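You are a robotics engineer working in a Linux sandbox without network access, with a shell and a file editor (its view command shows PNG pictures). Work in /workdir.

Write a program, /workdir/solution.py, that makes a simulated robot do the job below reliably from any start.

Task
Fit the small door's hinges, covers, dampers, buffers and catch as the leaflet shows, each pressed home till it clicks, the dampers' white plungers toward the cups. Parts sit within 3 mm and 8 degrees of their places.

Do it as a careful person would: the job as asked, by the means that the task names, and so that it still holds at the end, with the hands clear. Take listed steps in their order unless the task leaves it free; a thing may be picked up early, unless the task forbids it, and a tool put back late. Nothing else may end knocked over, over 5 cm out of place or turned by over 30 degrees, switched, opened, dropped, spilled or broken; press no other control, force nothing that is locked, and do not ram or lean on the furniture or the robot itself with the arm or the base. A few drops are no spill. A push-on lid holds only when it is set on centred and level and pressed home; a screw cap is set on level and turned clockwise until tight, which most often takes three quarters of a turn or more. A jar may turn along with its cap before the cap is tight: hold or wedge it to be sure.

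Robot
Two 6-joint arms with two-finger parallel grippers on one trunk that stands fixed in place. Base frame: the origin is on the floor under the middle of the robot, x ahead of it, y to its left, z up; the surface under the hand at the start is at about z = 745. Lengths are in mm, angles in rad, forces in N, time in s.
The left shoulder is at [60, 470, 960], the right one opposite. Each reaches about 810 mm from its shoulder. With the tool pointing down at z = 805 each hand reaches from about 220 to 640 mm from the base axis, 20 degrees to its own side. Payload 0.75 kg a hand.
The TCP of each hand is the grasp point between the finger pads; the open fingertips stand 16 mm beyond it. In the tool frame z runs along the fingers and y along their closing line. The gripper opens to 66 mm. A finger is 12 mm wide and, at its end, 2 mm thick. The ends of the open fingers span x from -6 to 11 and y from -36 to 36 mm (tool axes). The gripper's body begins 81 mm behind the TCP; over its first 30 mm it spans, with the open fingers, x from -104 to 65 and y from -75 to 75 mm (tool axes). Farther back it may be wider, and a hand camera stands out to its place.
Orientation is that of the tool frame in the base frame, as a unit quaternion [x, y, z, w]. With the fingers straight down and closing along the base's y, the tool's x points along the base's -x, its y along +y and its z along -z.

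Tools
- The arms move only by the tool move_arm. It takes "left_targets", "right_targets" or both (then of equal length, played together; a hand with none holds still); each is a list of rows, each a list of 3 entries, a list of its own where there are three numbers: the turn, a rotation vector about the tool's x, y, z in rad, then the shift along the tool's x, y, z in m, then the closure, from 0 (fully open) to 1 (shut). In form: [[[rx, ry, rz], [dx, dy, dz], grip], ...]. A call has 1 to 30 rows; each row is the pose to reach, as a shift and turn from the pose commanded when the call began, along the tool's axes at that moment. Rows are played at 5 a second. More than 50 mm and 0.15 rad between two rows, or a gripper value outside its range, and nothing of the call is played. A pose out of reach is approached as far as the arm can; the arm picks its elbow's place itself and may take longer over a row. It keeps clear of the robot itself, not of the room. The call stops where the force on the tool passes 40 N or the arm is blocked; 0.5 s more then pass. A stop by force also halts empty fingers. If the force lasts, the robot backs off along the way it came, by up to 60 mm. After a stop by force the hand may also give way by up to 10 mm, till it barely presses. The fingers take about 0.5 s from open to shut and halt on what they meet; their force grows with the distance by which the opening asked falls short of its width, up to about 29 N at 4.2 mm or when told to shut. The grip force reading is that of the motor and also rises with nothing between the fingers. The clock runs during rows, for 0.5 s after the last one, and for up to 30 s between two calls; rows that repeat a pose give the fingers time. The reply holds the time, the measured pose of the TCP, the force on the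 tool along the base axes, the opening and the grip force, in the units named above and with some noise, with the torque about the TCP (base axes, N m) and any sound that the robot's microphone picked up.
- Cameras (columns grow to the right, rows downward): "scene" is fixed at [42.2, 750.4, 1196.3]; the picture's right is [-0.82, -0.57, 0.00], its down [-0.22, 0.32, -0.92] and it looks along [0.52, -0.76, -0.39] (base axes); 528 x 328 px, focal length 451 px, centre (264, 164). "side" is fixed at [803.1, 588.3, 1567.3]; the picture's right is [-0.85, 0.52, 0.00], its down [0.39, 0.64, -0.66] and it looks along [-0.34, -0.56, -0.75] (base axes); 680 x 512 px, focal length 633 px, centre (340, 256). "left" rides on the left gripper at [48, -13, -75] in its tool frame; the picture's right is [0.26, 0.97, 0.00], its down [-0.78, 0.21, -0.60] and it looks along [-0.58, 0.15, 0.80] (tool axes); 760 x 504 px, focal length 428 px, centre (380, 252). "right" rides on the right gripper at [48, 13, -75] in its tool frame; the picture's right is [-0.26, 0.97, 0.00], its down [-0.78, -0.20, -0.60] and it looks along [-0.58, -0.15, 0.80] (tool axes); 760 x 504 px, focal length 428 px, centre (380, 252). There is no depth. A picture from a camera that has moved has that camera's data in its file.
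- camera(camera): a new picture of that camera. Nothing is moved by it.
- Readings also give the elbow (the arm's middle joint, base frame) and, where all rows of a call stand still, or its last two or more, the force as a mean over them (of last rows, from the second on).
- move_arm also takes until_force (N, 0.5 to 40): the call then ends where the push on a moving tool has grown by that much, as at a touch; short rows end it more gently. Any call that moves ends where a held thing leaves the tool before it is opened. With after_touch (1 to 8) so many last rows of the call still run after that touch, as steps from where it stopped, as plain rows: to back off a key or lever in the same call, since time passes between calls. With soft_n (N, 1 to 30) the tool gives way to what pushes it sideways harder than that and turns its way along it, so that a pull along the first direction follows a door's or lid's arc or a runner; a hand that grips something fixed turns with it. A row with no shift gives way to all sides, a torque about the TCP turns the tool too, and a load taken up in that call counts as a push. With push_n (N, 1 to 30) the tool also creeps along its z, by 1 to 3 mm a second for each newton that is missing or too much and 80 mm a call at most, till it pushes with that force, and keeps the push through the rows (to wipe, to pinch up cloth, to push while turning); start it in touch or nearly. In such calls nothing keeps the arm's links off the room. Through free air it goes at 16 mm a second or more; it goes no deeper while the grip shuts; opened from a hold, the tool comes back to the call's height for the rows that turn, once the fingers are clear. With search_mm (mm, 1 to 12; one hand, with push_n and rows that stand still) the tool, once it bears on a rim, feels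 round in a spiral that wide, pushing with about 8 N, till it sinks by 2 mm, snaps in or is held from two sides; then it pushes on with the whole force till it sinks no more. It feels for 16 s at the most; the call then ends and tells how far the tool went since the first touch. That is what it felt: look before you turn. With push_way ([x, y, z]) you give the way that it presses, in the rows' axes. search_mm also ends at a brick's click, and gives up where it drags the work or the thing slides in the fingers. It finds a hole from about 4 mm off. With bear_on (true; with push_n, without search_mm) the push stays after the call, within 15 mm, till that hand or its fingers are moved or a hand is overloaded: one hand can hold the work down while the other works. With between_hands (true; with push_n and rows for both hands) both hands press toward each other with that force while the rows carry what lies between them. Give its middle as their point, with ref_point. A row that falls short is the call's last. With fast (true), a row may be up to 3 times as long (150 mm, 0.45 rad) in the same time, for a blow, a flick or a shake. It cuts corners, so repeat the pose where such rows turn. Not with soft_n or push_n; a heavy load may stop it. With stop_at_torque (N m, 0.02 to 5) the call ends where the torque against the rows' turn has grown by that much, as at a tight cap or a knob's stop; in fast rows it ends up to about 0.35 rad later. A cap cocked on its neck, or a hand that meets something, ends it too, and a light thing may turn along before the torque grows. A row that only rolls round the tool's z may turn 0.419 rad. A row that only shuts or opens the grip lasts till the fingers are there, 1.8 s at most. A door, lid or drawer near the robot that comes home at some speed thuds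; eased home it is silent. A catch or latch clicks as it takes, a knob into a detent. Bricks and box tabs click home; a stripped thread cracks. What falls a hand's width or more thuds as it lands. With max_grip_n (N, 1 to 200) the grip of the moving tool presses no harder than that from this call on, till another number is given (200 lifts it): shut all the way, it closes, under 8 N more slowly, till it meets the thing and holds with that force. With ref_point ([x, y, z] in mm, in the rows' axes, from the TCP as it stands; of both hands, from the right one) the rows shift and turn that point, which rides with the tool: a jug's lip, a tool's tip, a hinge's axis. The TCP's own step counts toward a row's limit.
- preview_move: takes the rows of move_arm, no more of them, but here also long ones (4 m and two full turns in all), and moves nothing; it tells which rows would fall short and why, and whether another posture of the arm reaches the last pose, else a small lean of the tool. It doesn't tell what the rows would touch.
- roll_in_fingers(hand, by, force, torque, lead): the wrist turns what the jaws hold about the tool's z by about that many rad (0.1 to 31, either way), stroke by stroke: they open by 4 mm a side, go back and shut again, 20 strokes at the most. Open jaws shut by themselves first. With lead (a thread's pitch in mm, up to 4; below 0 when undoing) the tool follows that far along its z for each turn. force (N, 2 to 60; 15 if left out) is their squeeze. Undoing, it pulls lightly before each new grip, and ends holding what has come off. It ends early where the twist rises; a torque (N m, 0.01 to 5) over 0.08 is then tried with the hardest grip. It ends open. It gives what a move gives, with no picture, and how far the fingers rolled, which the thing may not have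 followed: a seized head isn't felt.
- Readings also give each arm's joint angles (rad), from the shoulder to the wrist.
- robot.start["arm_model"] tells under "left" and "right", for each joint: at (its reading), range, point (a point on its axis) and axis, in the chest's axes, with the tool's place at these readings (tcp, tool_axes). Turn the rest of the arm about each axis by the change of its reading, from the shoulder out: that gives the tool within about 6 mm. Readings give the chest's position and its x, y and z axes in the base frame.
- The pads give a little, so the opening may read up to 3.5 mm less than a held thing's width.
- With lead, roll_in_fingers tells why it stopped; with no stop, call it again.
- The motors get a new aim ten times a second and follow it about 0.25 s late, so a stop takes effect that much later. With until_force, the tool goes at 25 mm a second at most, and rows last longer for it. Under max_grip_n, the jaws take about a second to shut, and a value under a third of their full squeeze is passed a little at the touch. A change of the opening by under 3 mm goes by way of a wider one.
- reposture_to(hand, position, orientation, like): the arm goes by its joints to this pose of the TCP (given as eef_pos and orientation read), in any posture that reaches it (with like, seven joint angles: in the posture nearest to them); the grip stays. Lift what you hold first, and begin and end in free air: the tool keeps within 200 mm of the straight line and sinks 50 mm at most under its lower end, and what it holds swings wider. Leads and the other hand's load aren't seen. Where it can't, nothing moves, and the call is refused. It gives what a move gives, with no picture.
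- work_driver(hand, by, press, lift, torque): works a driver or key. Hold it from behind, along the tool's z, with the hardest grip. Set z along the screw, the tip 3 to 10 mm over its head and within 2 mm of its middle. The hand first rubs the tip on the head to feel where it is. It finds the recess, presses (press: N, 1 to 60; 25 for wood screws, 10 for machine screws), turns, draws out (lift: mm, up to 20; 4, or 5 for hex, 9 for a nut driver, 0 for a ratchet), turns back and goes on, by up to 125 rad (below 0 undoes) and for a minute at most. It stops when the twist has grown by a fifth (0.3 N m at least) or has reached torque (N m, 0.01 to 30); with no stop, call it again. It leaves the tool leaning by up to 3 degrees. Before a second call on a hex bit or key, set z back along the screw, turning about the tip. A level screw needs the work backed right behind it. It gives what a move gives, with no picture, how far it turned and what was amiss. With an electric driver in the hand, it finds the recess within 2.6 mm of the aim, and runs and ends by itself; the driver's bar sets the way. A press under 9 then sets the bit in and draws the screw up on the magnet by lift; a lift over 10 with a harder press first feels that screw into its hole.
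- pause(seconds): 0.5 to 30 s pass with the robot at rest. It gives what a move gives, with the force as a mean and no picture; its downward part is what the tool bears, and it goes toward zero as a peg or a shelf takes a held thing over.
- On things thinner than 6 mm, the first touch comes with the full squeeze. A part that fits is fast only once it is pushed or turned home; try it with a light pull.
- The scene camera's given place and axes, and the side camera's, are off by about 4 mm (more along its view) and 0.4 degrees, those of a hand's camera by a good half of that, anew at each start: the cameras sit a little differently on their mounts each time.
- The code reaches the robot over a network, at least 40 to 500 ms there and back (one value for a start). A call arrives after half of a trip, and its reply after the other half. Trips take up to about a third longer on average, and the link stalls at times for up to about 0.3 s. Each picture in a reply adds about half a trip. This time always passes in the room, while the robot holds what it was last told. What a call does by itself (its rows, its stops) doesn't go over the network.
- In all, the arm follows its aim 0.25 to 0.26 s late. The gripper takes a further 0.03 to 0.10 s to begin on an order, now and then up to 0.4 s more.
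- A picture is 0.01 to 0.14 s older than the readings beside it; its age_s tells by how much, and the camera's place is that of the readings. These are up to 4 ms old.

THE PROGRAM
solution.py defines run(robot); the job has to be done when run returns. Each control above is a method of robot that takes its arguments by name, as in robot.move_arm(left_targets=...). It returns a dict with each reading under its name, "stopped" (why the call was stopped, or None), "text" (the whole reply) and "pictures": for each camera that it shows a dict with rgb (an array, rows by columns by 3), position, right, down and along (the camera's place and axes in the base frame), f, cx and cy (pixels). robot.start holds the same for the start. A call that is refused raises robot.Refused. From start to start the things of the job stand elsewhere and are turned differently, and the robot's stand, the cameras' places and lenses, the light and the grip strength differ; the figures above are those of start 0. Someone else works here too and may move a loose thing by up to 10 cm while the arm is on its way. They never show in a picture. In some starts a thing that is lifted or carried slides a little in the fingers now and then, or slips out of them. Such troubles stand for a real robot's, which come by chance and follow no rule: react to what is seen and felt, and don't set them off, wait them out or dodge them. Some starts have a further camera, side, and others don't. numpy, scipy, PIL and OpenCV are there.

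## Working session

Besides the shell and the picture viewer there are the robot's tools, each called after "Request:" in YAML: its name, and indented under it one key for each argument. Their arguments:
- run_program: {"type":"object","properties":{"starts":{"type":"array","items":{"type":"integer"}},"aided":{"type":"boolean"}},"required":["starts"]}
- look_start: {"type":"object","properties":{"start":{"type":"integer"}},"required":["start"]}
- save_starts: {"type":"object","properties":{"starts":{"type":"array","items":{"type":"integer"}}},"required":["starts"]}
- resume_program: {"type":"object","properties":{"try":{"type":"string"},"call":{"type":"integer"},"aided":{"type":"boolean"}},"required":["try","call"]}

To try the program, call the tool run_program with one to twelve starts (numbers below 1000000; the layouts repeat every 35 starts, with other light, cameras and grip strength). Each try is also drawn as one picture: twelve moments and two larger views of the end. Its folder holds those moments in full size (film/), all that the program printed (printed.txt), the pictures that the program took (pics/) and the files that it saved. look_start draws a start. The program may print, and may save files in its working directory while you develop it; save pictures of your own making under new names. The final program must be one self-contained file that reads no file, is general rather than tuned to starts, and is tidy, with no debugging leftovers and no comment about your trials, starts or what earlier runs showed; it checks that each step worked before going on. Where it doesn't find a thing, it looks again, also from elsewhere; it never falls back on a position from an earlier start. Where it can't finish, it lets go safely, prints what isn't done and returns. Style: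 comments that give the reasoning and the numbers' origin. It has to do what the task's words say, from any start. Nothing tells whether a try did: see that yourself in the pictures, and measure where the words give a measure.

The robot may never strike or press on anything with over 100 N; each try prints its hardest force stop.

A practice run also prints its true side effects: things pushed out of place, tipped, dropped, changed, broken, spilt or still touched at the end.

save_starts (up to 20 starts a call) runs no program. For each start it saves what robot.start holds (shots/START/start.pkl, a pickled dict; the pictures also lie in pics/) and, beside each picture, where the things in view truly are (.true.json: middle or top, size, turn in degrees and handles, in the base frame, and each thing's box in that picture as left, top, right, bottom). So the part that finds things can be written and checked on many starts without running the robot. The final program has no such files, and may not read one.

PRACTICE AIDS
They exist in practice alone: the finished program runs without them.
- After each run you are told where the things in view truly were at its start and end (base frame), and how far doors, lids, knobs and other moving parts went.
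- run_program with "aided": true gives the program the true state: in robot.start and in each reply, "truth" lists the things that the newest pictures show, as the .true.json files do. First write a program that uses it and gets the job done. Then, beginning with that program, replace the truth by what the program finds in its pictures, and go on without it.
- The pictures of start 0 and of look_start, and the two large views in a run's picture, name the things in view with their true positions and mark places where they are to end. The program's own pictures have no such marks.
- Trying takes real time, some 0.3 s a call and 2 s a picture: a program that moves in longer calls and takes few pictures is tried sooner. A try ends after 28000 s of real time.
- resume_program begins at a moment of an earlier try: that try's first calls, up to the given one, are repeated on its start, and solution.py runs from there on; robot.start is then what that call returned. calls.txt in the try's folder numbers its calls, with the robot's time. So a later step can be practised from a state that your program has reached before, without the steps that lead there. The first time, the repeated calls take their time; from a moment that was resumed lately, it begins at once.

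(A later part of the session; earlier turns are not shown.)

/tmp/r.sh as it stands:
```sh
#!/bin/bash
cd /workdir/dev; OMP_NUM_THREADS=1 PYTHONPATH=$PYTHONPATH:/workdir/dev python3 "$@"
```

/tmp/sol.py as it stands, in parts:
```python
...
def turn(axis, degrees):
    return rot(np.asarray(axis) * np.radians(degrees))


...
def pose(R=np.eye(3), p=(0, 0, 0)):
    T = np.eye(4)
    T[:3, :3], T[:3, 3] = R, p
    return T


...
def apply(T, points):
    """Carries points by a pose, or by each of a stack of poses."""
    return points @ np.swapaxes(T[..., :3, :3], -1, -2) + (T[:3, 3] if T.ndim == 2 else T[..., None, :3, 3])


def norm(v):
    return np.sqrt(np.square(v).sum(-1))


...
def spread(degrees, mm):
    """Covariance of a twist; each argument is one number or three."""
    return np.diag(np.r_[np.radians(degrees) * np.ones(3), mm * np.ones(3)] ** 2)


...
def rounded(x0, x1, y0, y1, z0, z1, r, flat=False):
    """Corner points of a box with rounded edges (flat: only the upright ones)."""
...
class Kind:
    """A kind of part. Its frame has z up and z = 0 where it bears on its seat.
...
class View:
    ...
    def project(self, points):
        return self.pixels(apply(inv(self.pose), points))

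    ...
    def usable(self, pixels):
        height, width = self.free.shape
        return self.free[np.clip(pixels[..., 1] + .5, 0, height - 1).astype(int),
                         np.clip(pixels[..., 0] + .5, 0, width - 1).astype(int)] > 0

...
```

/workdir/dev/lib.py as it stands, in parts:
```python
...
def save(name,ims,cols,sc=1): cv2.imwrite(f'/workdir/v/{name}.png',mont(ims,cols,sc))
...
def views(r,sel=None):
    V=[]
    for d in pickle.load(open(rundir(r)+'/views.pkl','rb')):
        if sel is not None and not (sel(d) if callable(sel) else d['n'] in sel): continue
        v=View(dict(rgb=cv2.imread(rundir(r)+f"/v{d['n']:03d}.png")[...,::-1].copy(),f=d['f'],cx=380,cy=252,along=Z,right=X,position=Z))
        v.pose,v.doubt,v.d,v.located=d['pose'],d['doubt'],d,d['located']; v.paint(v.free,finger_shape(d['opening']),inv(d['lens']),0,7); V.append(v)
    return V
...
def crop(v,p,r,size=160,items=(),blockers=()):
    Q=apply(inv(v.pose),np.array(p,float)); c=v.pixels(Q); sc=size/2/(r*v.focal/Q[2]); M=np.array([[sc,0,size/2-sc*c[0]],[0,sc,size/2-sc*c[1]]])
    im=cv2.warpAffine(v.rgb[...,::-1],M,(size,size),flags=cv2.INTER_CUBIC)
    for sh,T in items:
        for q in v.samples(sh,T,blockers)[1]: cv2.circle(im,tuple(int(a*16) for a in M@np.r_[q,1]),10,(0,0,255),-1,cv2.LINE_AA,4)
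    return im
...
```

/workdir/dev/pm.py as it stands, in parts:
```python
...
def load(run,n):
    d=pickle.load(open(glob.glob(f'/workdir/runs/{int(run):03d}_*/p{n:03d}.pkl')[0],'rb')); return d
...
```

View /workdir/v/a.png

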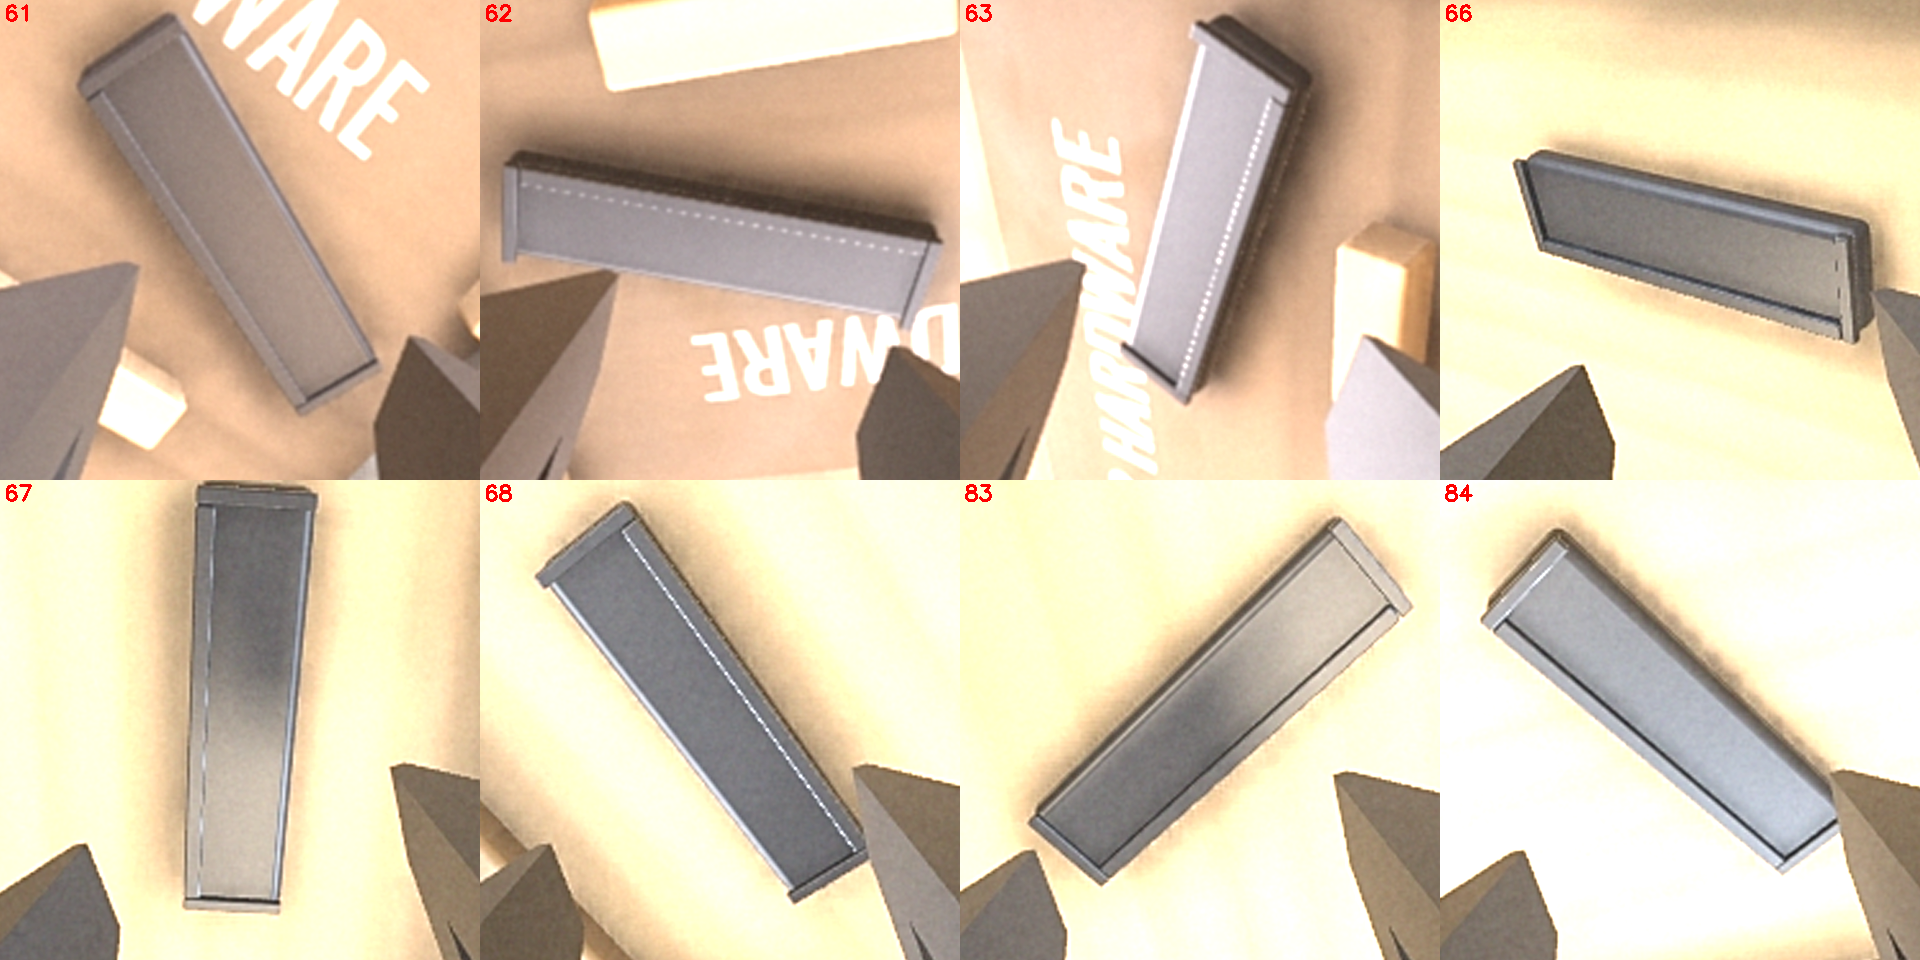

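```bash
cd /workdir/dev; cat > /tmp/a.py <<'E'
from lib import *
import re
for d in sorted(glob.glob('/workdir/runs/01[89]_*')+glob.glob('/workdir/runs/02[02]_*')):
    try: L=pickle.load(open(d+'/views.pkl','rb'))
    except Exception: continue
    last=None; out=[]
    cur=None
    for l in open(d+'/log.txt'):
        if l.startswith('  look'): n=int(l.split()[1])
        if '* located cover' in l:
            m=re.findall(r'\[([^\]]*)\]',l); src=np.array(m[-2].split(),float); rv=np.array(m[-1].split(),float); R0=rot(np.radians(rv))
        if '* move cover' in l: cur=[src.round(),'yaw0 %d'%np.degrees(np.arctan2(R0[1,0],R0[0,0])),l.split()[3],l.split()[6]]; out.append(cur); first=True
        if '* inserted cover' in l:
            if first:
                e=[x for x in L if x['n']==n][0]
                h=[(t@hold) for t,o,hold in e['tools'].values() if hold is not None and o<20]
                h=min(h,key=lambda T:abs(T[0,3]+60))
                cur.append('yaw1 %d y %d'%(np.degrees(np.arctan2(h[1,0],h[0,0])),h[1,3])); first=False
            cur.append('S' if 'snap' in l else 'h' if 'True' in l else 'x')
        if '* poked' in l and cur and 'cover' in lab: cur.append('kS' if 'snap' in l else 'k')
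        if l.startswith('=='): lab=l
    for c in out: print(d[-11:],*c)
E
/tmp/r.sh /tmp/a.py
```

```text
Traceback (most recent call last):
  File "/tmp/a.py", line 14, in <module>
    if first:
       ^^^^^
NameError: name 'first' is not defined. Did you mean: 'list'?
```

```bash
cd /workdir; python3 - <<'E'
import json,glob
for s in (0,1,2,3):
    for f in glob.glob(f'shots/{s}/pics/*scene*.true.json'):
        for t in json.load(open(f))['things']:
            if 'cover' in t['name']: print(s,t)
E
ls start0/pics; cat runs/022_start39/printed.txt | tail -30
```

```text
0 {'name': 'cup cover', 'centre': [620.0, 175.0, 768.0], 'size': [68.0, 17.0, 7.0], 'yaw': -90.0, 'tilt': 0, 'foot_top_z': [764.0, 771.0], 'box': [174, 195, 204, 213]}
0 {'name': 'cup cover', 'centre': [620.0, -315.0, 768.0], 'size': [68.0, 17.0, 7.0], 'yaw': -90.0, 'tilt': 0, 'foot_top_z': [764.0, 771.0], 'box': [300, 132, 316, 142]}
1 {'name': 'cup cover', 'centre': [570.0, 225.0, 768.0], 'size': [68.0, 17.0, 7.0], 'yaw': -90.0, 'tilt': 0, 'foot_top_z': [764.0, 771.0], 'box': [194, 217, 223, 234]}
1 {'name': 'cup cover', 'centre': [570.0, -265.0, 768.0], 'size': [68.0, 17.0, 7.0], 'yaw': -90.0, 'tilt': 0, 'foot_top_z': [764.0, 771.0], 'box': [321, 156, 338, 166]}
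2 {'name': 'cup cover', 'centre': [570.0, 175.0, 768.0], 'size': [68.0, 17.0, 7.0], 'yaw': -90.0, 'tilt': 0, 'foot_top_z': [764.0, 771.0], 'box': [286, 152, 295, 160]}
2 {'name': 'cup cover', 'centre': [570.0, -315.0, 768.0], 'size': [68.0, 17.0, 7.0], 'yaw': -90.0, 'tilt': 0, 'foot_top_z': [764.0, 771.0], 'box': [336, 211, 352, 226]}
3 {'name': 'cup cover', 'centre': [570.0, 225.0, 768.0], 'size': [68.0, 17.0, 7.0], 'yaw': -90.0, 'tilt': 0, 'foot_top_z': [764.0, 771.0], 'box': [279, 153, 292, 162]}
3 {'name': 'cup cover', 'centre': [570.0, -265.0, 768.0], 'size': [68.0, 17.0, 7.0], 'yaw': -90.0, 'tilt': 0, 'foot_top_z': [764.0, 771.0], 'box': [357, 223, 383, 243]}
000_left.json
000_left.png
000_right.json
000_right.png
000_scene.json
000_scene.png
000_side.json
000_side.png
```

```bash
cd /workdir/dev; sed -i "s/    cur=None/    cur=None; first=False; lab=''/; s/        if '\* inserted cover' in l:/        if '* inserted cover' in l and cur:/" /tmp/a.py; /tmp/r.sh /tmp/a.py 2>&1 | tail -50; grep -h "cover" /workdir/runs/020_start*/log.txt | head -12 | cut -c1-200
```

```text
022_start35 [ 17. 245. -10.] yaw0 0 left 832
022_start35 [ 17. 245. -10.] yaw0 0 left 320
022_start35 [ 20. 247. -10.] yaw0 1 left 324 yaw1 -179 y 110 S k
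022_start35 [  17. -245.  -10.] yaw0 -179 right 305 yaw1 0 y -110 S
022_start38 [ 17. 245. -10.] yaw0 -179 left 312 yaw1 -179 y 110 S k
022_start38 [  17. -245.  -10.] yaw0 0 right 305 yaw1 0 y -110 S
022_start39 [ 17. 245. -10.] yaw0 179 left 305 yaw1 -179 y 111 S
022_start39 [  17. -245.  -10.] yaw0 0 right 305 yaw1 179 y -109 h h h h h h k k
022_start39 [ -60. -110.    4.] yaw0 177 right 325 yaw1 -179 y -110 h h h h h h kS
022_start43 [ 17. 245. -10.] yaw0 0 left 305
022_start43 [-226.  244.  -30.] yaw0 -148 left 296 yaw1 179 y 110 S
022_start43 [  17. -245.  -10.] yaw0 0 right 305 yaw1 0 y -110 h h h h h h kS
022_start47 [ 16. 245. -10.] yaw0 179 left 305
022_start47 [  17. -245.  -10.] yaw0 179 right 290
022_start47 [-215.   -0.  -28.] yaw0 179 left 324 yaw1 -179 y 109 S
022_start47 [ 49. 231. -16.] yaw0 -19 left 298
022_start47 [-215.   -2.  -28.] yaw0 179 right 305 yaw1 0 y -111 x x x x x x
022_start55 [ 17. 245. -10.] yaw0 179 left 305 yaw1 179 y 110 S
022_start55 [  17. -245.  -10.] yaw0 0 right 328 yaw1 0 y -109 S
== left cover 0 calls 122 cpu 21
  look 30 left cover 0 left 274 0.81 res [ 0.05  0.   -0.09] [-0.25  0.19 -0.1 ]
  look 31 left cover 0 left 68 0.88 res [-0.   -0.03 -0.01] [-0.11 -0.02  0.05]
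  look 32 left cover 0 left 114 0.9 res [-0.01 -0.   -0.01] [ 0.03 -0.07  0.04]
 * located cover 0.89 [81. 95. 98.] [0.1 0.3] [ 16.95 245.09  -9.8 ] deg [-0.1 -0.3  0.1]
  look 33 left cover 0 left 161 0.89 res [-0.   -0.02 -0.04] [-0.03  0.02 -0.13]
  look 34 left cover 0 left 92 0.84 res [ 0.01  0.01 -0.02] [0.02 0.06 0.21]
  look 35 left cover 0 right 140 0.91 res [-0.02 -0.03 -0.04] [-0.25  0.21  0.07]
 * hold cover [0.97 0.8 ] [86. 58.] [-0.23 -0.01  1.01] deg [-2.4  0.3  0.2] [0.12 0.14 0.25] 15.7
 * inserted cover 0 True {'snap'} [-0.03  0.28  0.64] deg [-0.1 -0.5 -0.3]
  look 36 left cover 0 left 139 0.89 res [-0.01 -0.   -0.02] [0.03 0.02 0.08]
  look 37 left cover 0 right 166 0.91 res [ 0.03  0.   -0.01] [-0.1  -0.03  0.09]
```

```bash
cd /workdir/dev; cat > /tmp/a.py <<'E'
from lib import *
def cov(xl=6.3,dl=1.5,marks=True):
    K=Kind('cover',[rounded(-8.35, 8.35, -33.85, 33.85, 0, 5.6, 1.8)] + [box(-8.4, 8.4, s * 31.9, s * 34, -1.5, .3) for s in (-1, 1)]+[box(xl,8.4,-32,32,-dl,.3)],[], [Z, -Z], 1.5, [(-.14, .22, -.3), (.04, .05, .12)])
    return K
K=cov()
ims=[]
for sel,p in (([61,62,63],(49.3,231.4,-15.5)),([66,67,68],(-214.6,-1.6,-27.5)),([83,84],None)):
    V=views((22,47),sel)
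    T0=[T for k,T in V[0].d['parts'] if k=='cover' and T[0,3]<-150] if p is None else None
    if p is None: T=T0[0]; p=apply(T,COVER.middle); yaw=np.degrees(np.arctan2(T[1,0],T[0,0]))
    else: yaw=-19 if p[0]>0 else 0
    res=[]
    for up in (0,180):
        for y in (0,180):
            R=turn(Z,yaw+y)@turn(Y,up); g=pose(R,np.array(p)-R@K.middle)
            f=Fit(K,g,V,(3,2,2,1.4,1,.7,.5),(g,spread([1,1,5],3)))
            print(sel,up,y,round(f.share,3),f.matched.round(),f.total.round(),f.middle,round(f.merit,1)); res.append(f)
    f=max(res,key=lambda f:f.merit)
    for v in V:
        im=crop(v,f.middle,38,480,[(K.shape,inv(v.pose)@f.pose)]); ims.append(np.clip(im*1.5,0,255).astype('u1'))
save('a',ims,4)
E
/tmp/r.sh /tmp/a.py
```

```text
[61, 62, 63] 0 0 0.667 [104.  67.  62.] [147. 101. 100.] [ 50.02 230.94 -16.61] 40.7
[61, 62, 63] 0 180 0.558 [71. 78. 65.] [112. 141. 129.] [ 49.99 230.97 -16.57] 3.2
[61, 62, 63] 180 0 0.501 [82. 78. 80.] [125. 188. 167.] [ 50.05 231.14 -16.35] -23.7
[61, 62, 63] 180 180 0.458 [105.  42.  40.] [197. 101. 111.] [ 49.98 231.22 -16.37] -37.5
[66, 67, 68] 0 0 0.801 [102. 113.  87.] [124. 150. 102.] [-214.48   -1.34  -26.5 ] 94.8
[66, 67, 68] 0 180 0.722 [ 55. 115. 101.] [ 94. 149. 134.] [-214.32   -1.44  -27.39] 64.8
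[66, 67, 68] 180 0 0.841 [ 93. 127. 159.] [105. 164. 182.] [-214.26   -1.71  -26.91] 130.9
[66, 67, 68] 180 180 0.706 [107. 102.  80.] [169. 126. 114.] [-214.37   -1.63  -27.45] 63.9
[83, 84] 0 0 0.678 [110.  82.] [154. 129.] [-238.07 -233.22  -25.66] 36.2
[83, 84] 0 180 0.736 [88. 68.] [115.  98.] [-239.17 -231.72  -21.63] 39.5
[83, 84] 180 0 0.766 [88. 93.] [126. 110.] [-238.55 -233.29  -26.65] 51.1
[83, 84] 180 180 0.544 [120.  84.] [201. 174.] [-240.32 -232.09  -20.25] -2.4
```

View /workdir/v/a.png

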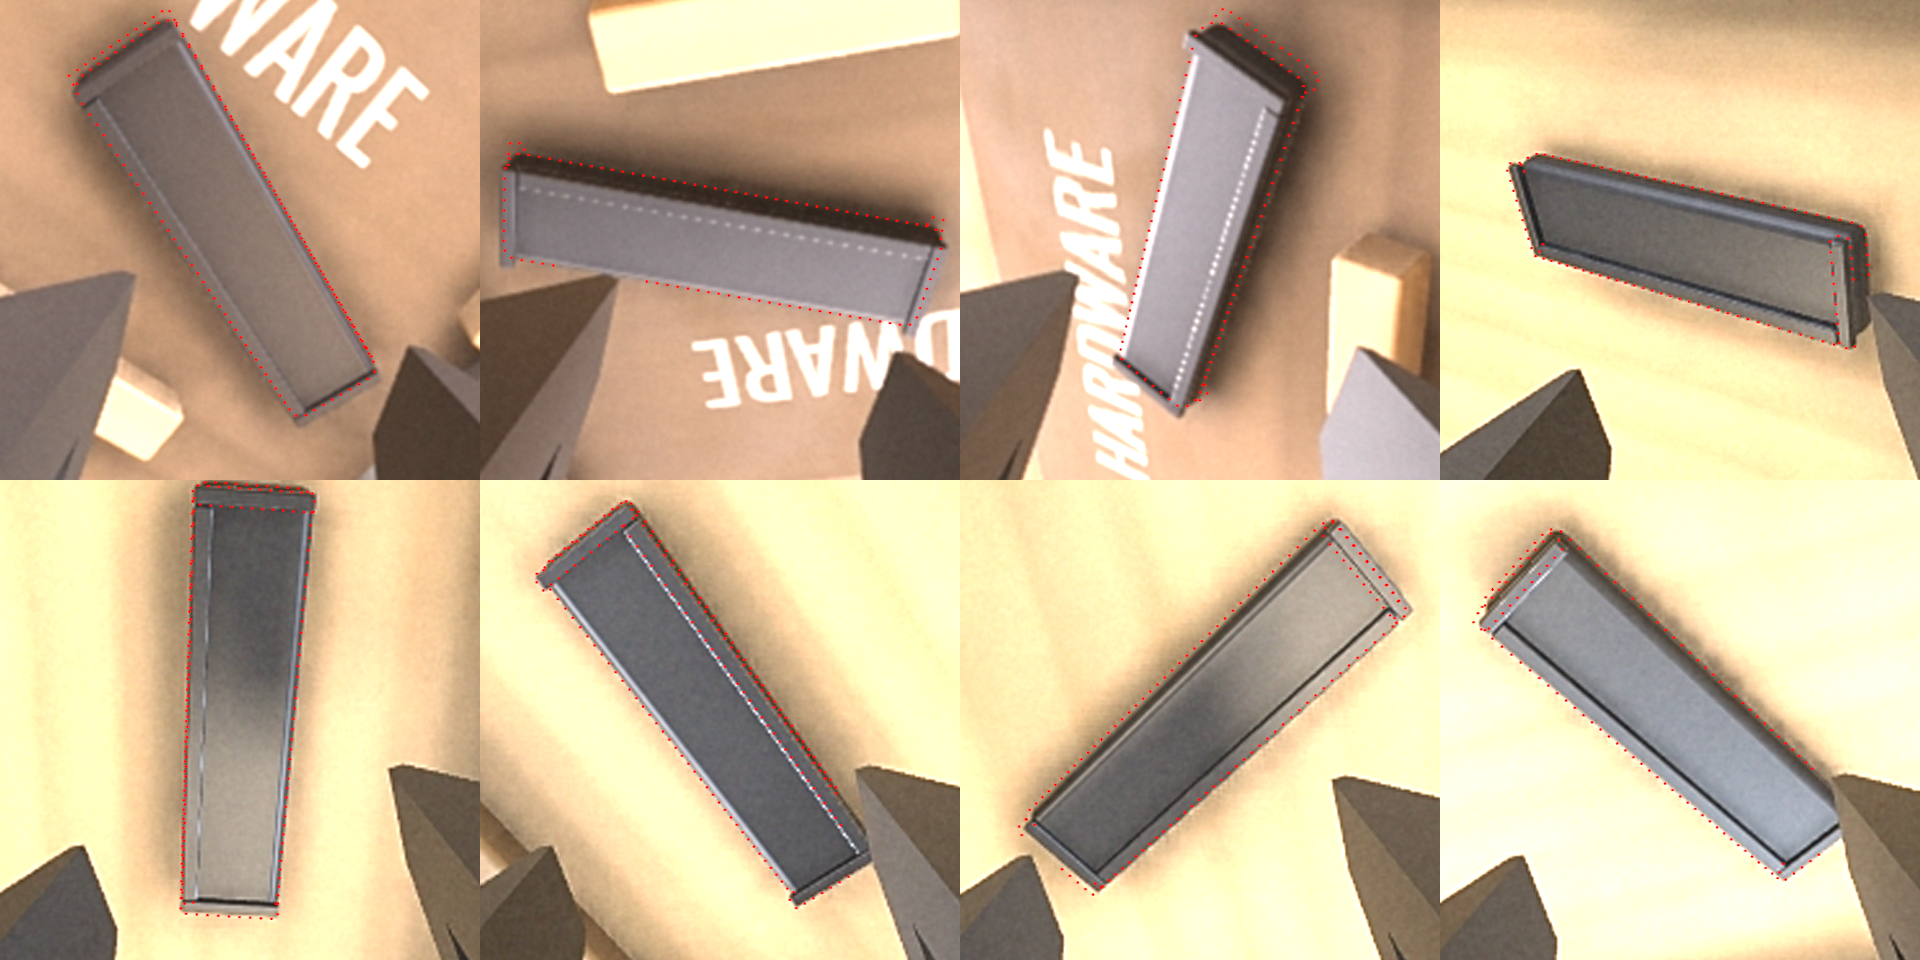

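```bash
cd /workdir/dev; cat > /tmp/a.py <<'E'
from lib import *
ims=[]
for r in ((22,35),(22,39),(22,43),(22,55)):
    V=views(r,lambda d:'cover' in d['label'] and d['located'])
    c=[]
    for v in V:
        for p in ((17,245,-8),(17,-245,-8)):
            q=v.project(np.array(p,float)); e=v.pose[:3,3]-p
            if v.usable(q) and norm(e)<260 and any(k=='cover' and norm(T[:3,3]-p)<5 for k,T in v.d['parts']): c.append((e[0]/norm(e),v,p))
    c.sort(key=lambda x:x[0])
    for s,v,p in c[:2]+c[-2:]:
        im=crop(v,p,38,440); im=np.clip((im/170.)**.8*255,0,255).astype('u1'); cv2.putText(im,f"{r[1]} {v.d['n']} y{p[1]} from x {s:.2f}",(4,20),0,.7,(0,0,255),2); ims.append(im)
save('a',ims,4)
E
/tmp/r.sh /tmp/a.py
```

```text
(no output)
```

View /workdir/v/a.png

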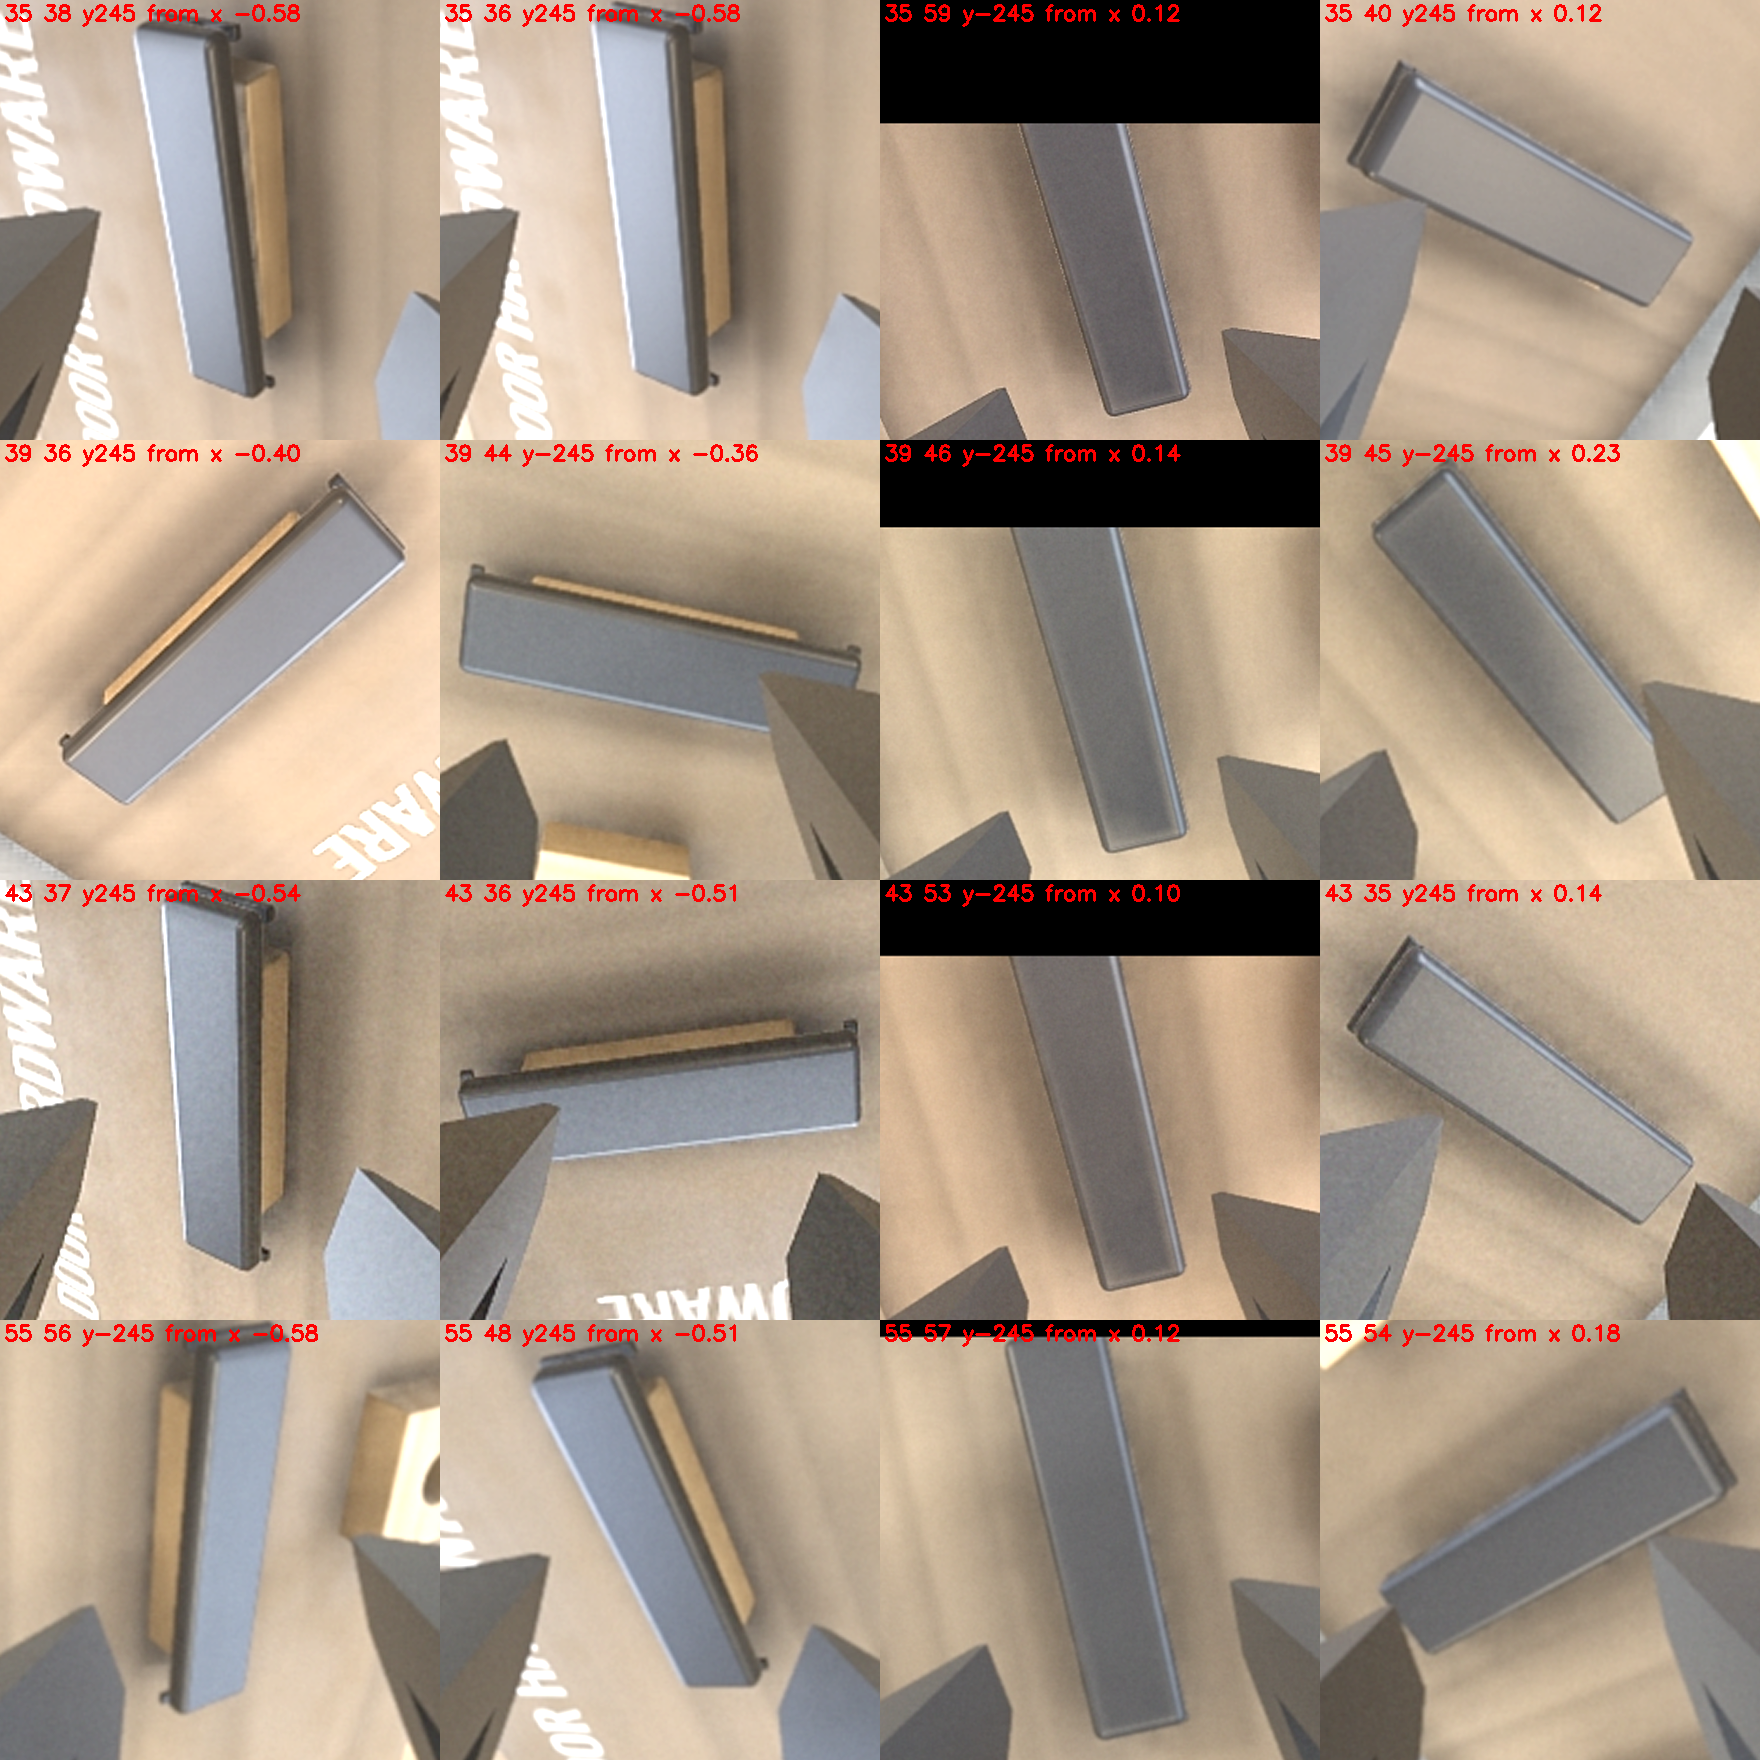

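```bash
cd /workdir/dev; cat > /tmp/a.py <<'E'
from lib import *
ims=[]
for r in ((22,35),(22,39),(22,43),(22,55)):
    V=views(r,lambda d:d['label'].split()[:2] in (['left','damper'],['right','damper'],['left','buffer'],['right','buffer']) or 'catch' in d['label'] and d['located'])
    for p in ((-60.3,110,4),(-60.3,-110,4)):
        c=[]
        for v in V:
            q=v.project(np.array(p,float)+[[0,30,0],[0,-30,0]]); e=v.pose[:3,3]-p
            if v.usable(q).all() and norm(e)<280: c.append((e[0]/norm(e),v,p))
        c.sort(key=lambda x:x[0])
        for s,v,p in c[:1]+c[-1:]:
            im=crop(v,p,40,440); im=np.clip((im/200.)**.8*255,0,255).astype('u1'); cv2.putText(im,f"{r[1]} {v.d['n']} y{p[1]} from x {s:.2f}",(4,20),0,.7,(0,0,255),2); ims.append(im)
save('a',ims,4)
E
/tmp/r.sh /tmp/a.py; cd /workdir; awk '/== right cover 1/,/== left damper 1/' runs/022_start43/log.txt | grep -v "look \|low " | cut -c1-150 | head -70
```

```text
== right cover 1 calls 257 cpu 46
 * room [-0.33  0.35]
 * located cover 0.83 [74. 88. 95.] [0.2 0.6] [  16.93 -245.11   -9.88] deg [-0.   1.1 -0. ]
 * move cover right 1.3 True 305 skew [0. 0. 0.] leans 10.0 10.0
 * closed 16.2 16.8
 * hold cover [0.89 0.74] [94. 45.] [-0.27 -0.72 -0.29] deg [ 0.6 -1.7 -0.2] [0.11 0.23 0.29] 16.2
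 * firm [0.87 0.73] [-0.28 -0.44 -0.03] deg [ 0.1 -0.2 -0.1]
     prs 1.5 sank 0.00 F [-0.5 -0.3  6.1] at [ -60.94 -110.7     3.14] 16.2
     prs 3.0 sank 0.00 F [0.4 1.1 6.6] at [ -61.04 -110.7     3.14] 16.2
     prs 4.5 sank 0.13 F [ 2.9  1.5 10.8] at [ -60.94 -110.77    3.01] 16.2
     prs 6.0 sank 0.00 F [ 0.4  0.3 12.3] at [ -60.86 -110.77    3.01] 16.2
 * inserted cover 0 True set() [-0.56 -0.77  1.01] deg [ 0.2 -0.1 -0.3]
 * hold cover [0.92 0.75] [93. 47.] [0.15 0.01 0.43] deg [ 0.2 -1.  -0.3] [0.11 0.21 0.27] 16.2
 * inserted cover 1 True set() [0.88 0.49 1.1 ] deg [ 0.2 -0.  -0.1]
 * hold cover [0.89 0.83] [94. 48.] [-0.04  0.11  0.2 ] deg [-0.2 -0.5  0.2] [0.11 0.21 0.26] 16.2
     prs 1.5 sank 0.14 F [-0.1  0.6 11.9] at [ -59.31 -110.47    3.3 ] 16.2
     prs 3.0 sank 0.00 F [-2.8 -0.5 10.6] at [ -59.29 -110.45    3.53] 16.2
     prs 4.5 sank 0.20 F [ 0.2  0.2 14.8] at [ -59.33 -110.45    3.32] 16.2
 * inserted cover 2 True set() [ 0.97 -0.45  1.32] deg [ 0.3 -0.3 -0. ]
 * hold cover [0.94 0.82] [94. 48.] [ 0.04  0.01 -0.05] deg [-0.1 -0.3  0.1] [0.11 0.2  0.26] 16.2
     prs 1.5 sank 0.00 F [-2.6 -2.7  6.2] at [ -58.84 -106.54    3.9 ] 16.2
     prs 3.0 sank 0.09 F [ 1.  -1.3  9.8] at [ -58.69 -106.53    3.81] 16.2
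     prs 4.5 sank 0.02 F [-1.9 -3.5 10.9] at [ -58.7  -106.44    3.79] 16.2
     prs 6.0 sank 0.00 F [-1.4 -3.5 13.2] at [ -58.66 -106.42    3.83] 16.2
 * inserted cover 3 True set() [1.64 3.58 1.83] deg [ 0.6 -0.6  0.4]
 * hold cover [0.91 0.82] [94. 47.] [0.06 0.01 0.24] deg [ 0.3  0.3 -0.1] [0.11 0.21 0.26] 16.2
     prs 1.5 sank 0.00 F [-1.5  1.1  4.8] at [ -60.2  -111.23    3.53] 16.2
     prs 3.0 sank 0.00 F [-3.4  0.4  3.9] at [ -60.44 -111.46    3.57] 16.2
     prs 4.5 sank 0.17 F [-1.6  1.6  5.4] at [ -60.54 -111.49    3.39] 16.2
     prs 6.0 sank 0.10 F [-1.2  1.3  9.3] at [ -60.44 -111.49    3.29] 16.2
     prs 7.5 sank 0.06 F [ 1.3  1.9 13.8] at [ -60.45 -111.57    3.23] 16.2
 * inserted cover 4 True set() [-0.15 -1.57  1.23] deg [-0.1  0.1  0.2]
 * hold cover [0.91 0.82] [93. 48.] [ 0.07 -0.02  0.16] deg [ 0.7  0.2 -0.2] [0.11 0.21 0.26] 16.2
     prs 1.5 sank 0.00 F [-0.9 -1.5  7.2] at [ -59.06 -109.5     3.7 ] 16.2
     prs 3.0 sank 0.10 F [-0.6 -1.4  9.4] at [ -59.06 -109.6     3.6 ] 16.2
     prs 4.5 sank 0.00 F [ 0.6 -1.3 13.1] at [ -59.06 -109.6     3.6 ] 16.2
 * inserted cover 5 True set() [1.24 0.4  1.6 ] deg [ 0.4 -0.3 -0.2]
 * RESULT cover False set() [0.92 0.85] [0.94 0.65 1.42] deg [0.2 0.7 0.2]
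== right cover 2 calls 415 cpu 49
 * poke right 10.0 [ 3.6 -0.  15. ] 0.21487524900102734
   >> ['heard: snap']
 * poked {'snap'} [-0.34 -0.9  -0.26] [2.6, 1.9, 1.6]
 * RESULT cover True {'snap'} [0.86 0.76 0.92] [0.42 0.35 0.12] deg [-0.2  1.3  0.2]
== left damper 1 calls 447 cpu 50
```

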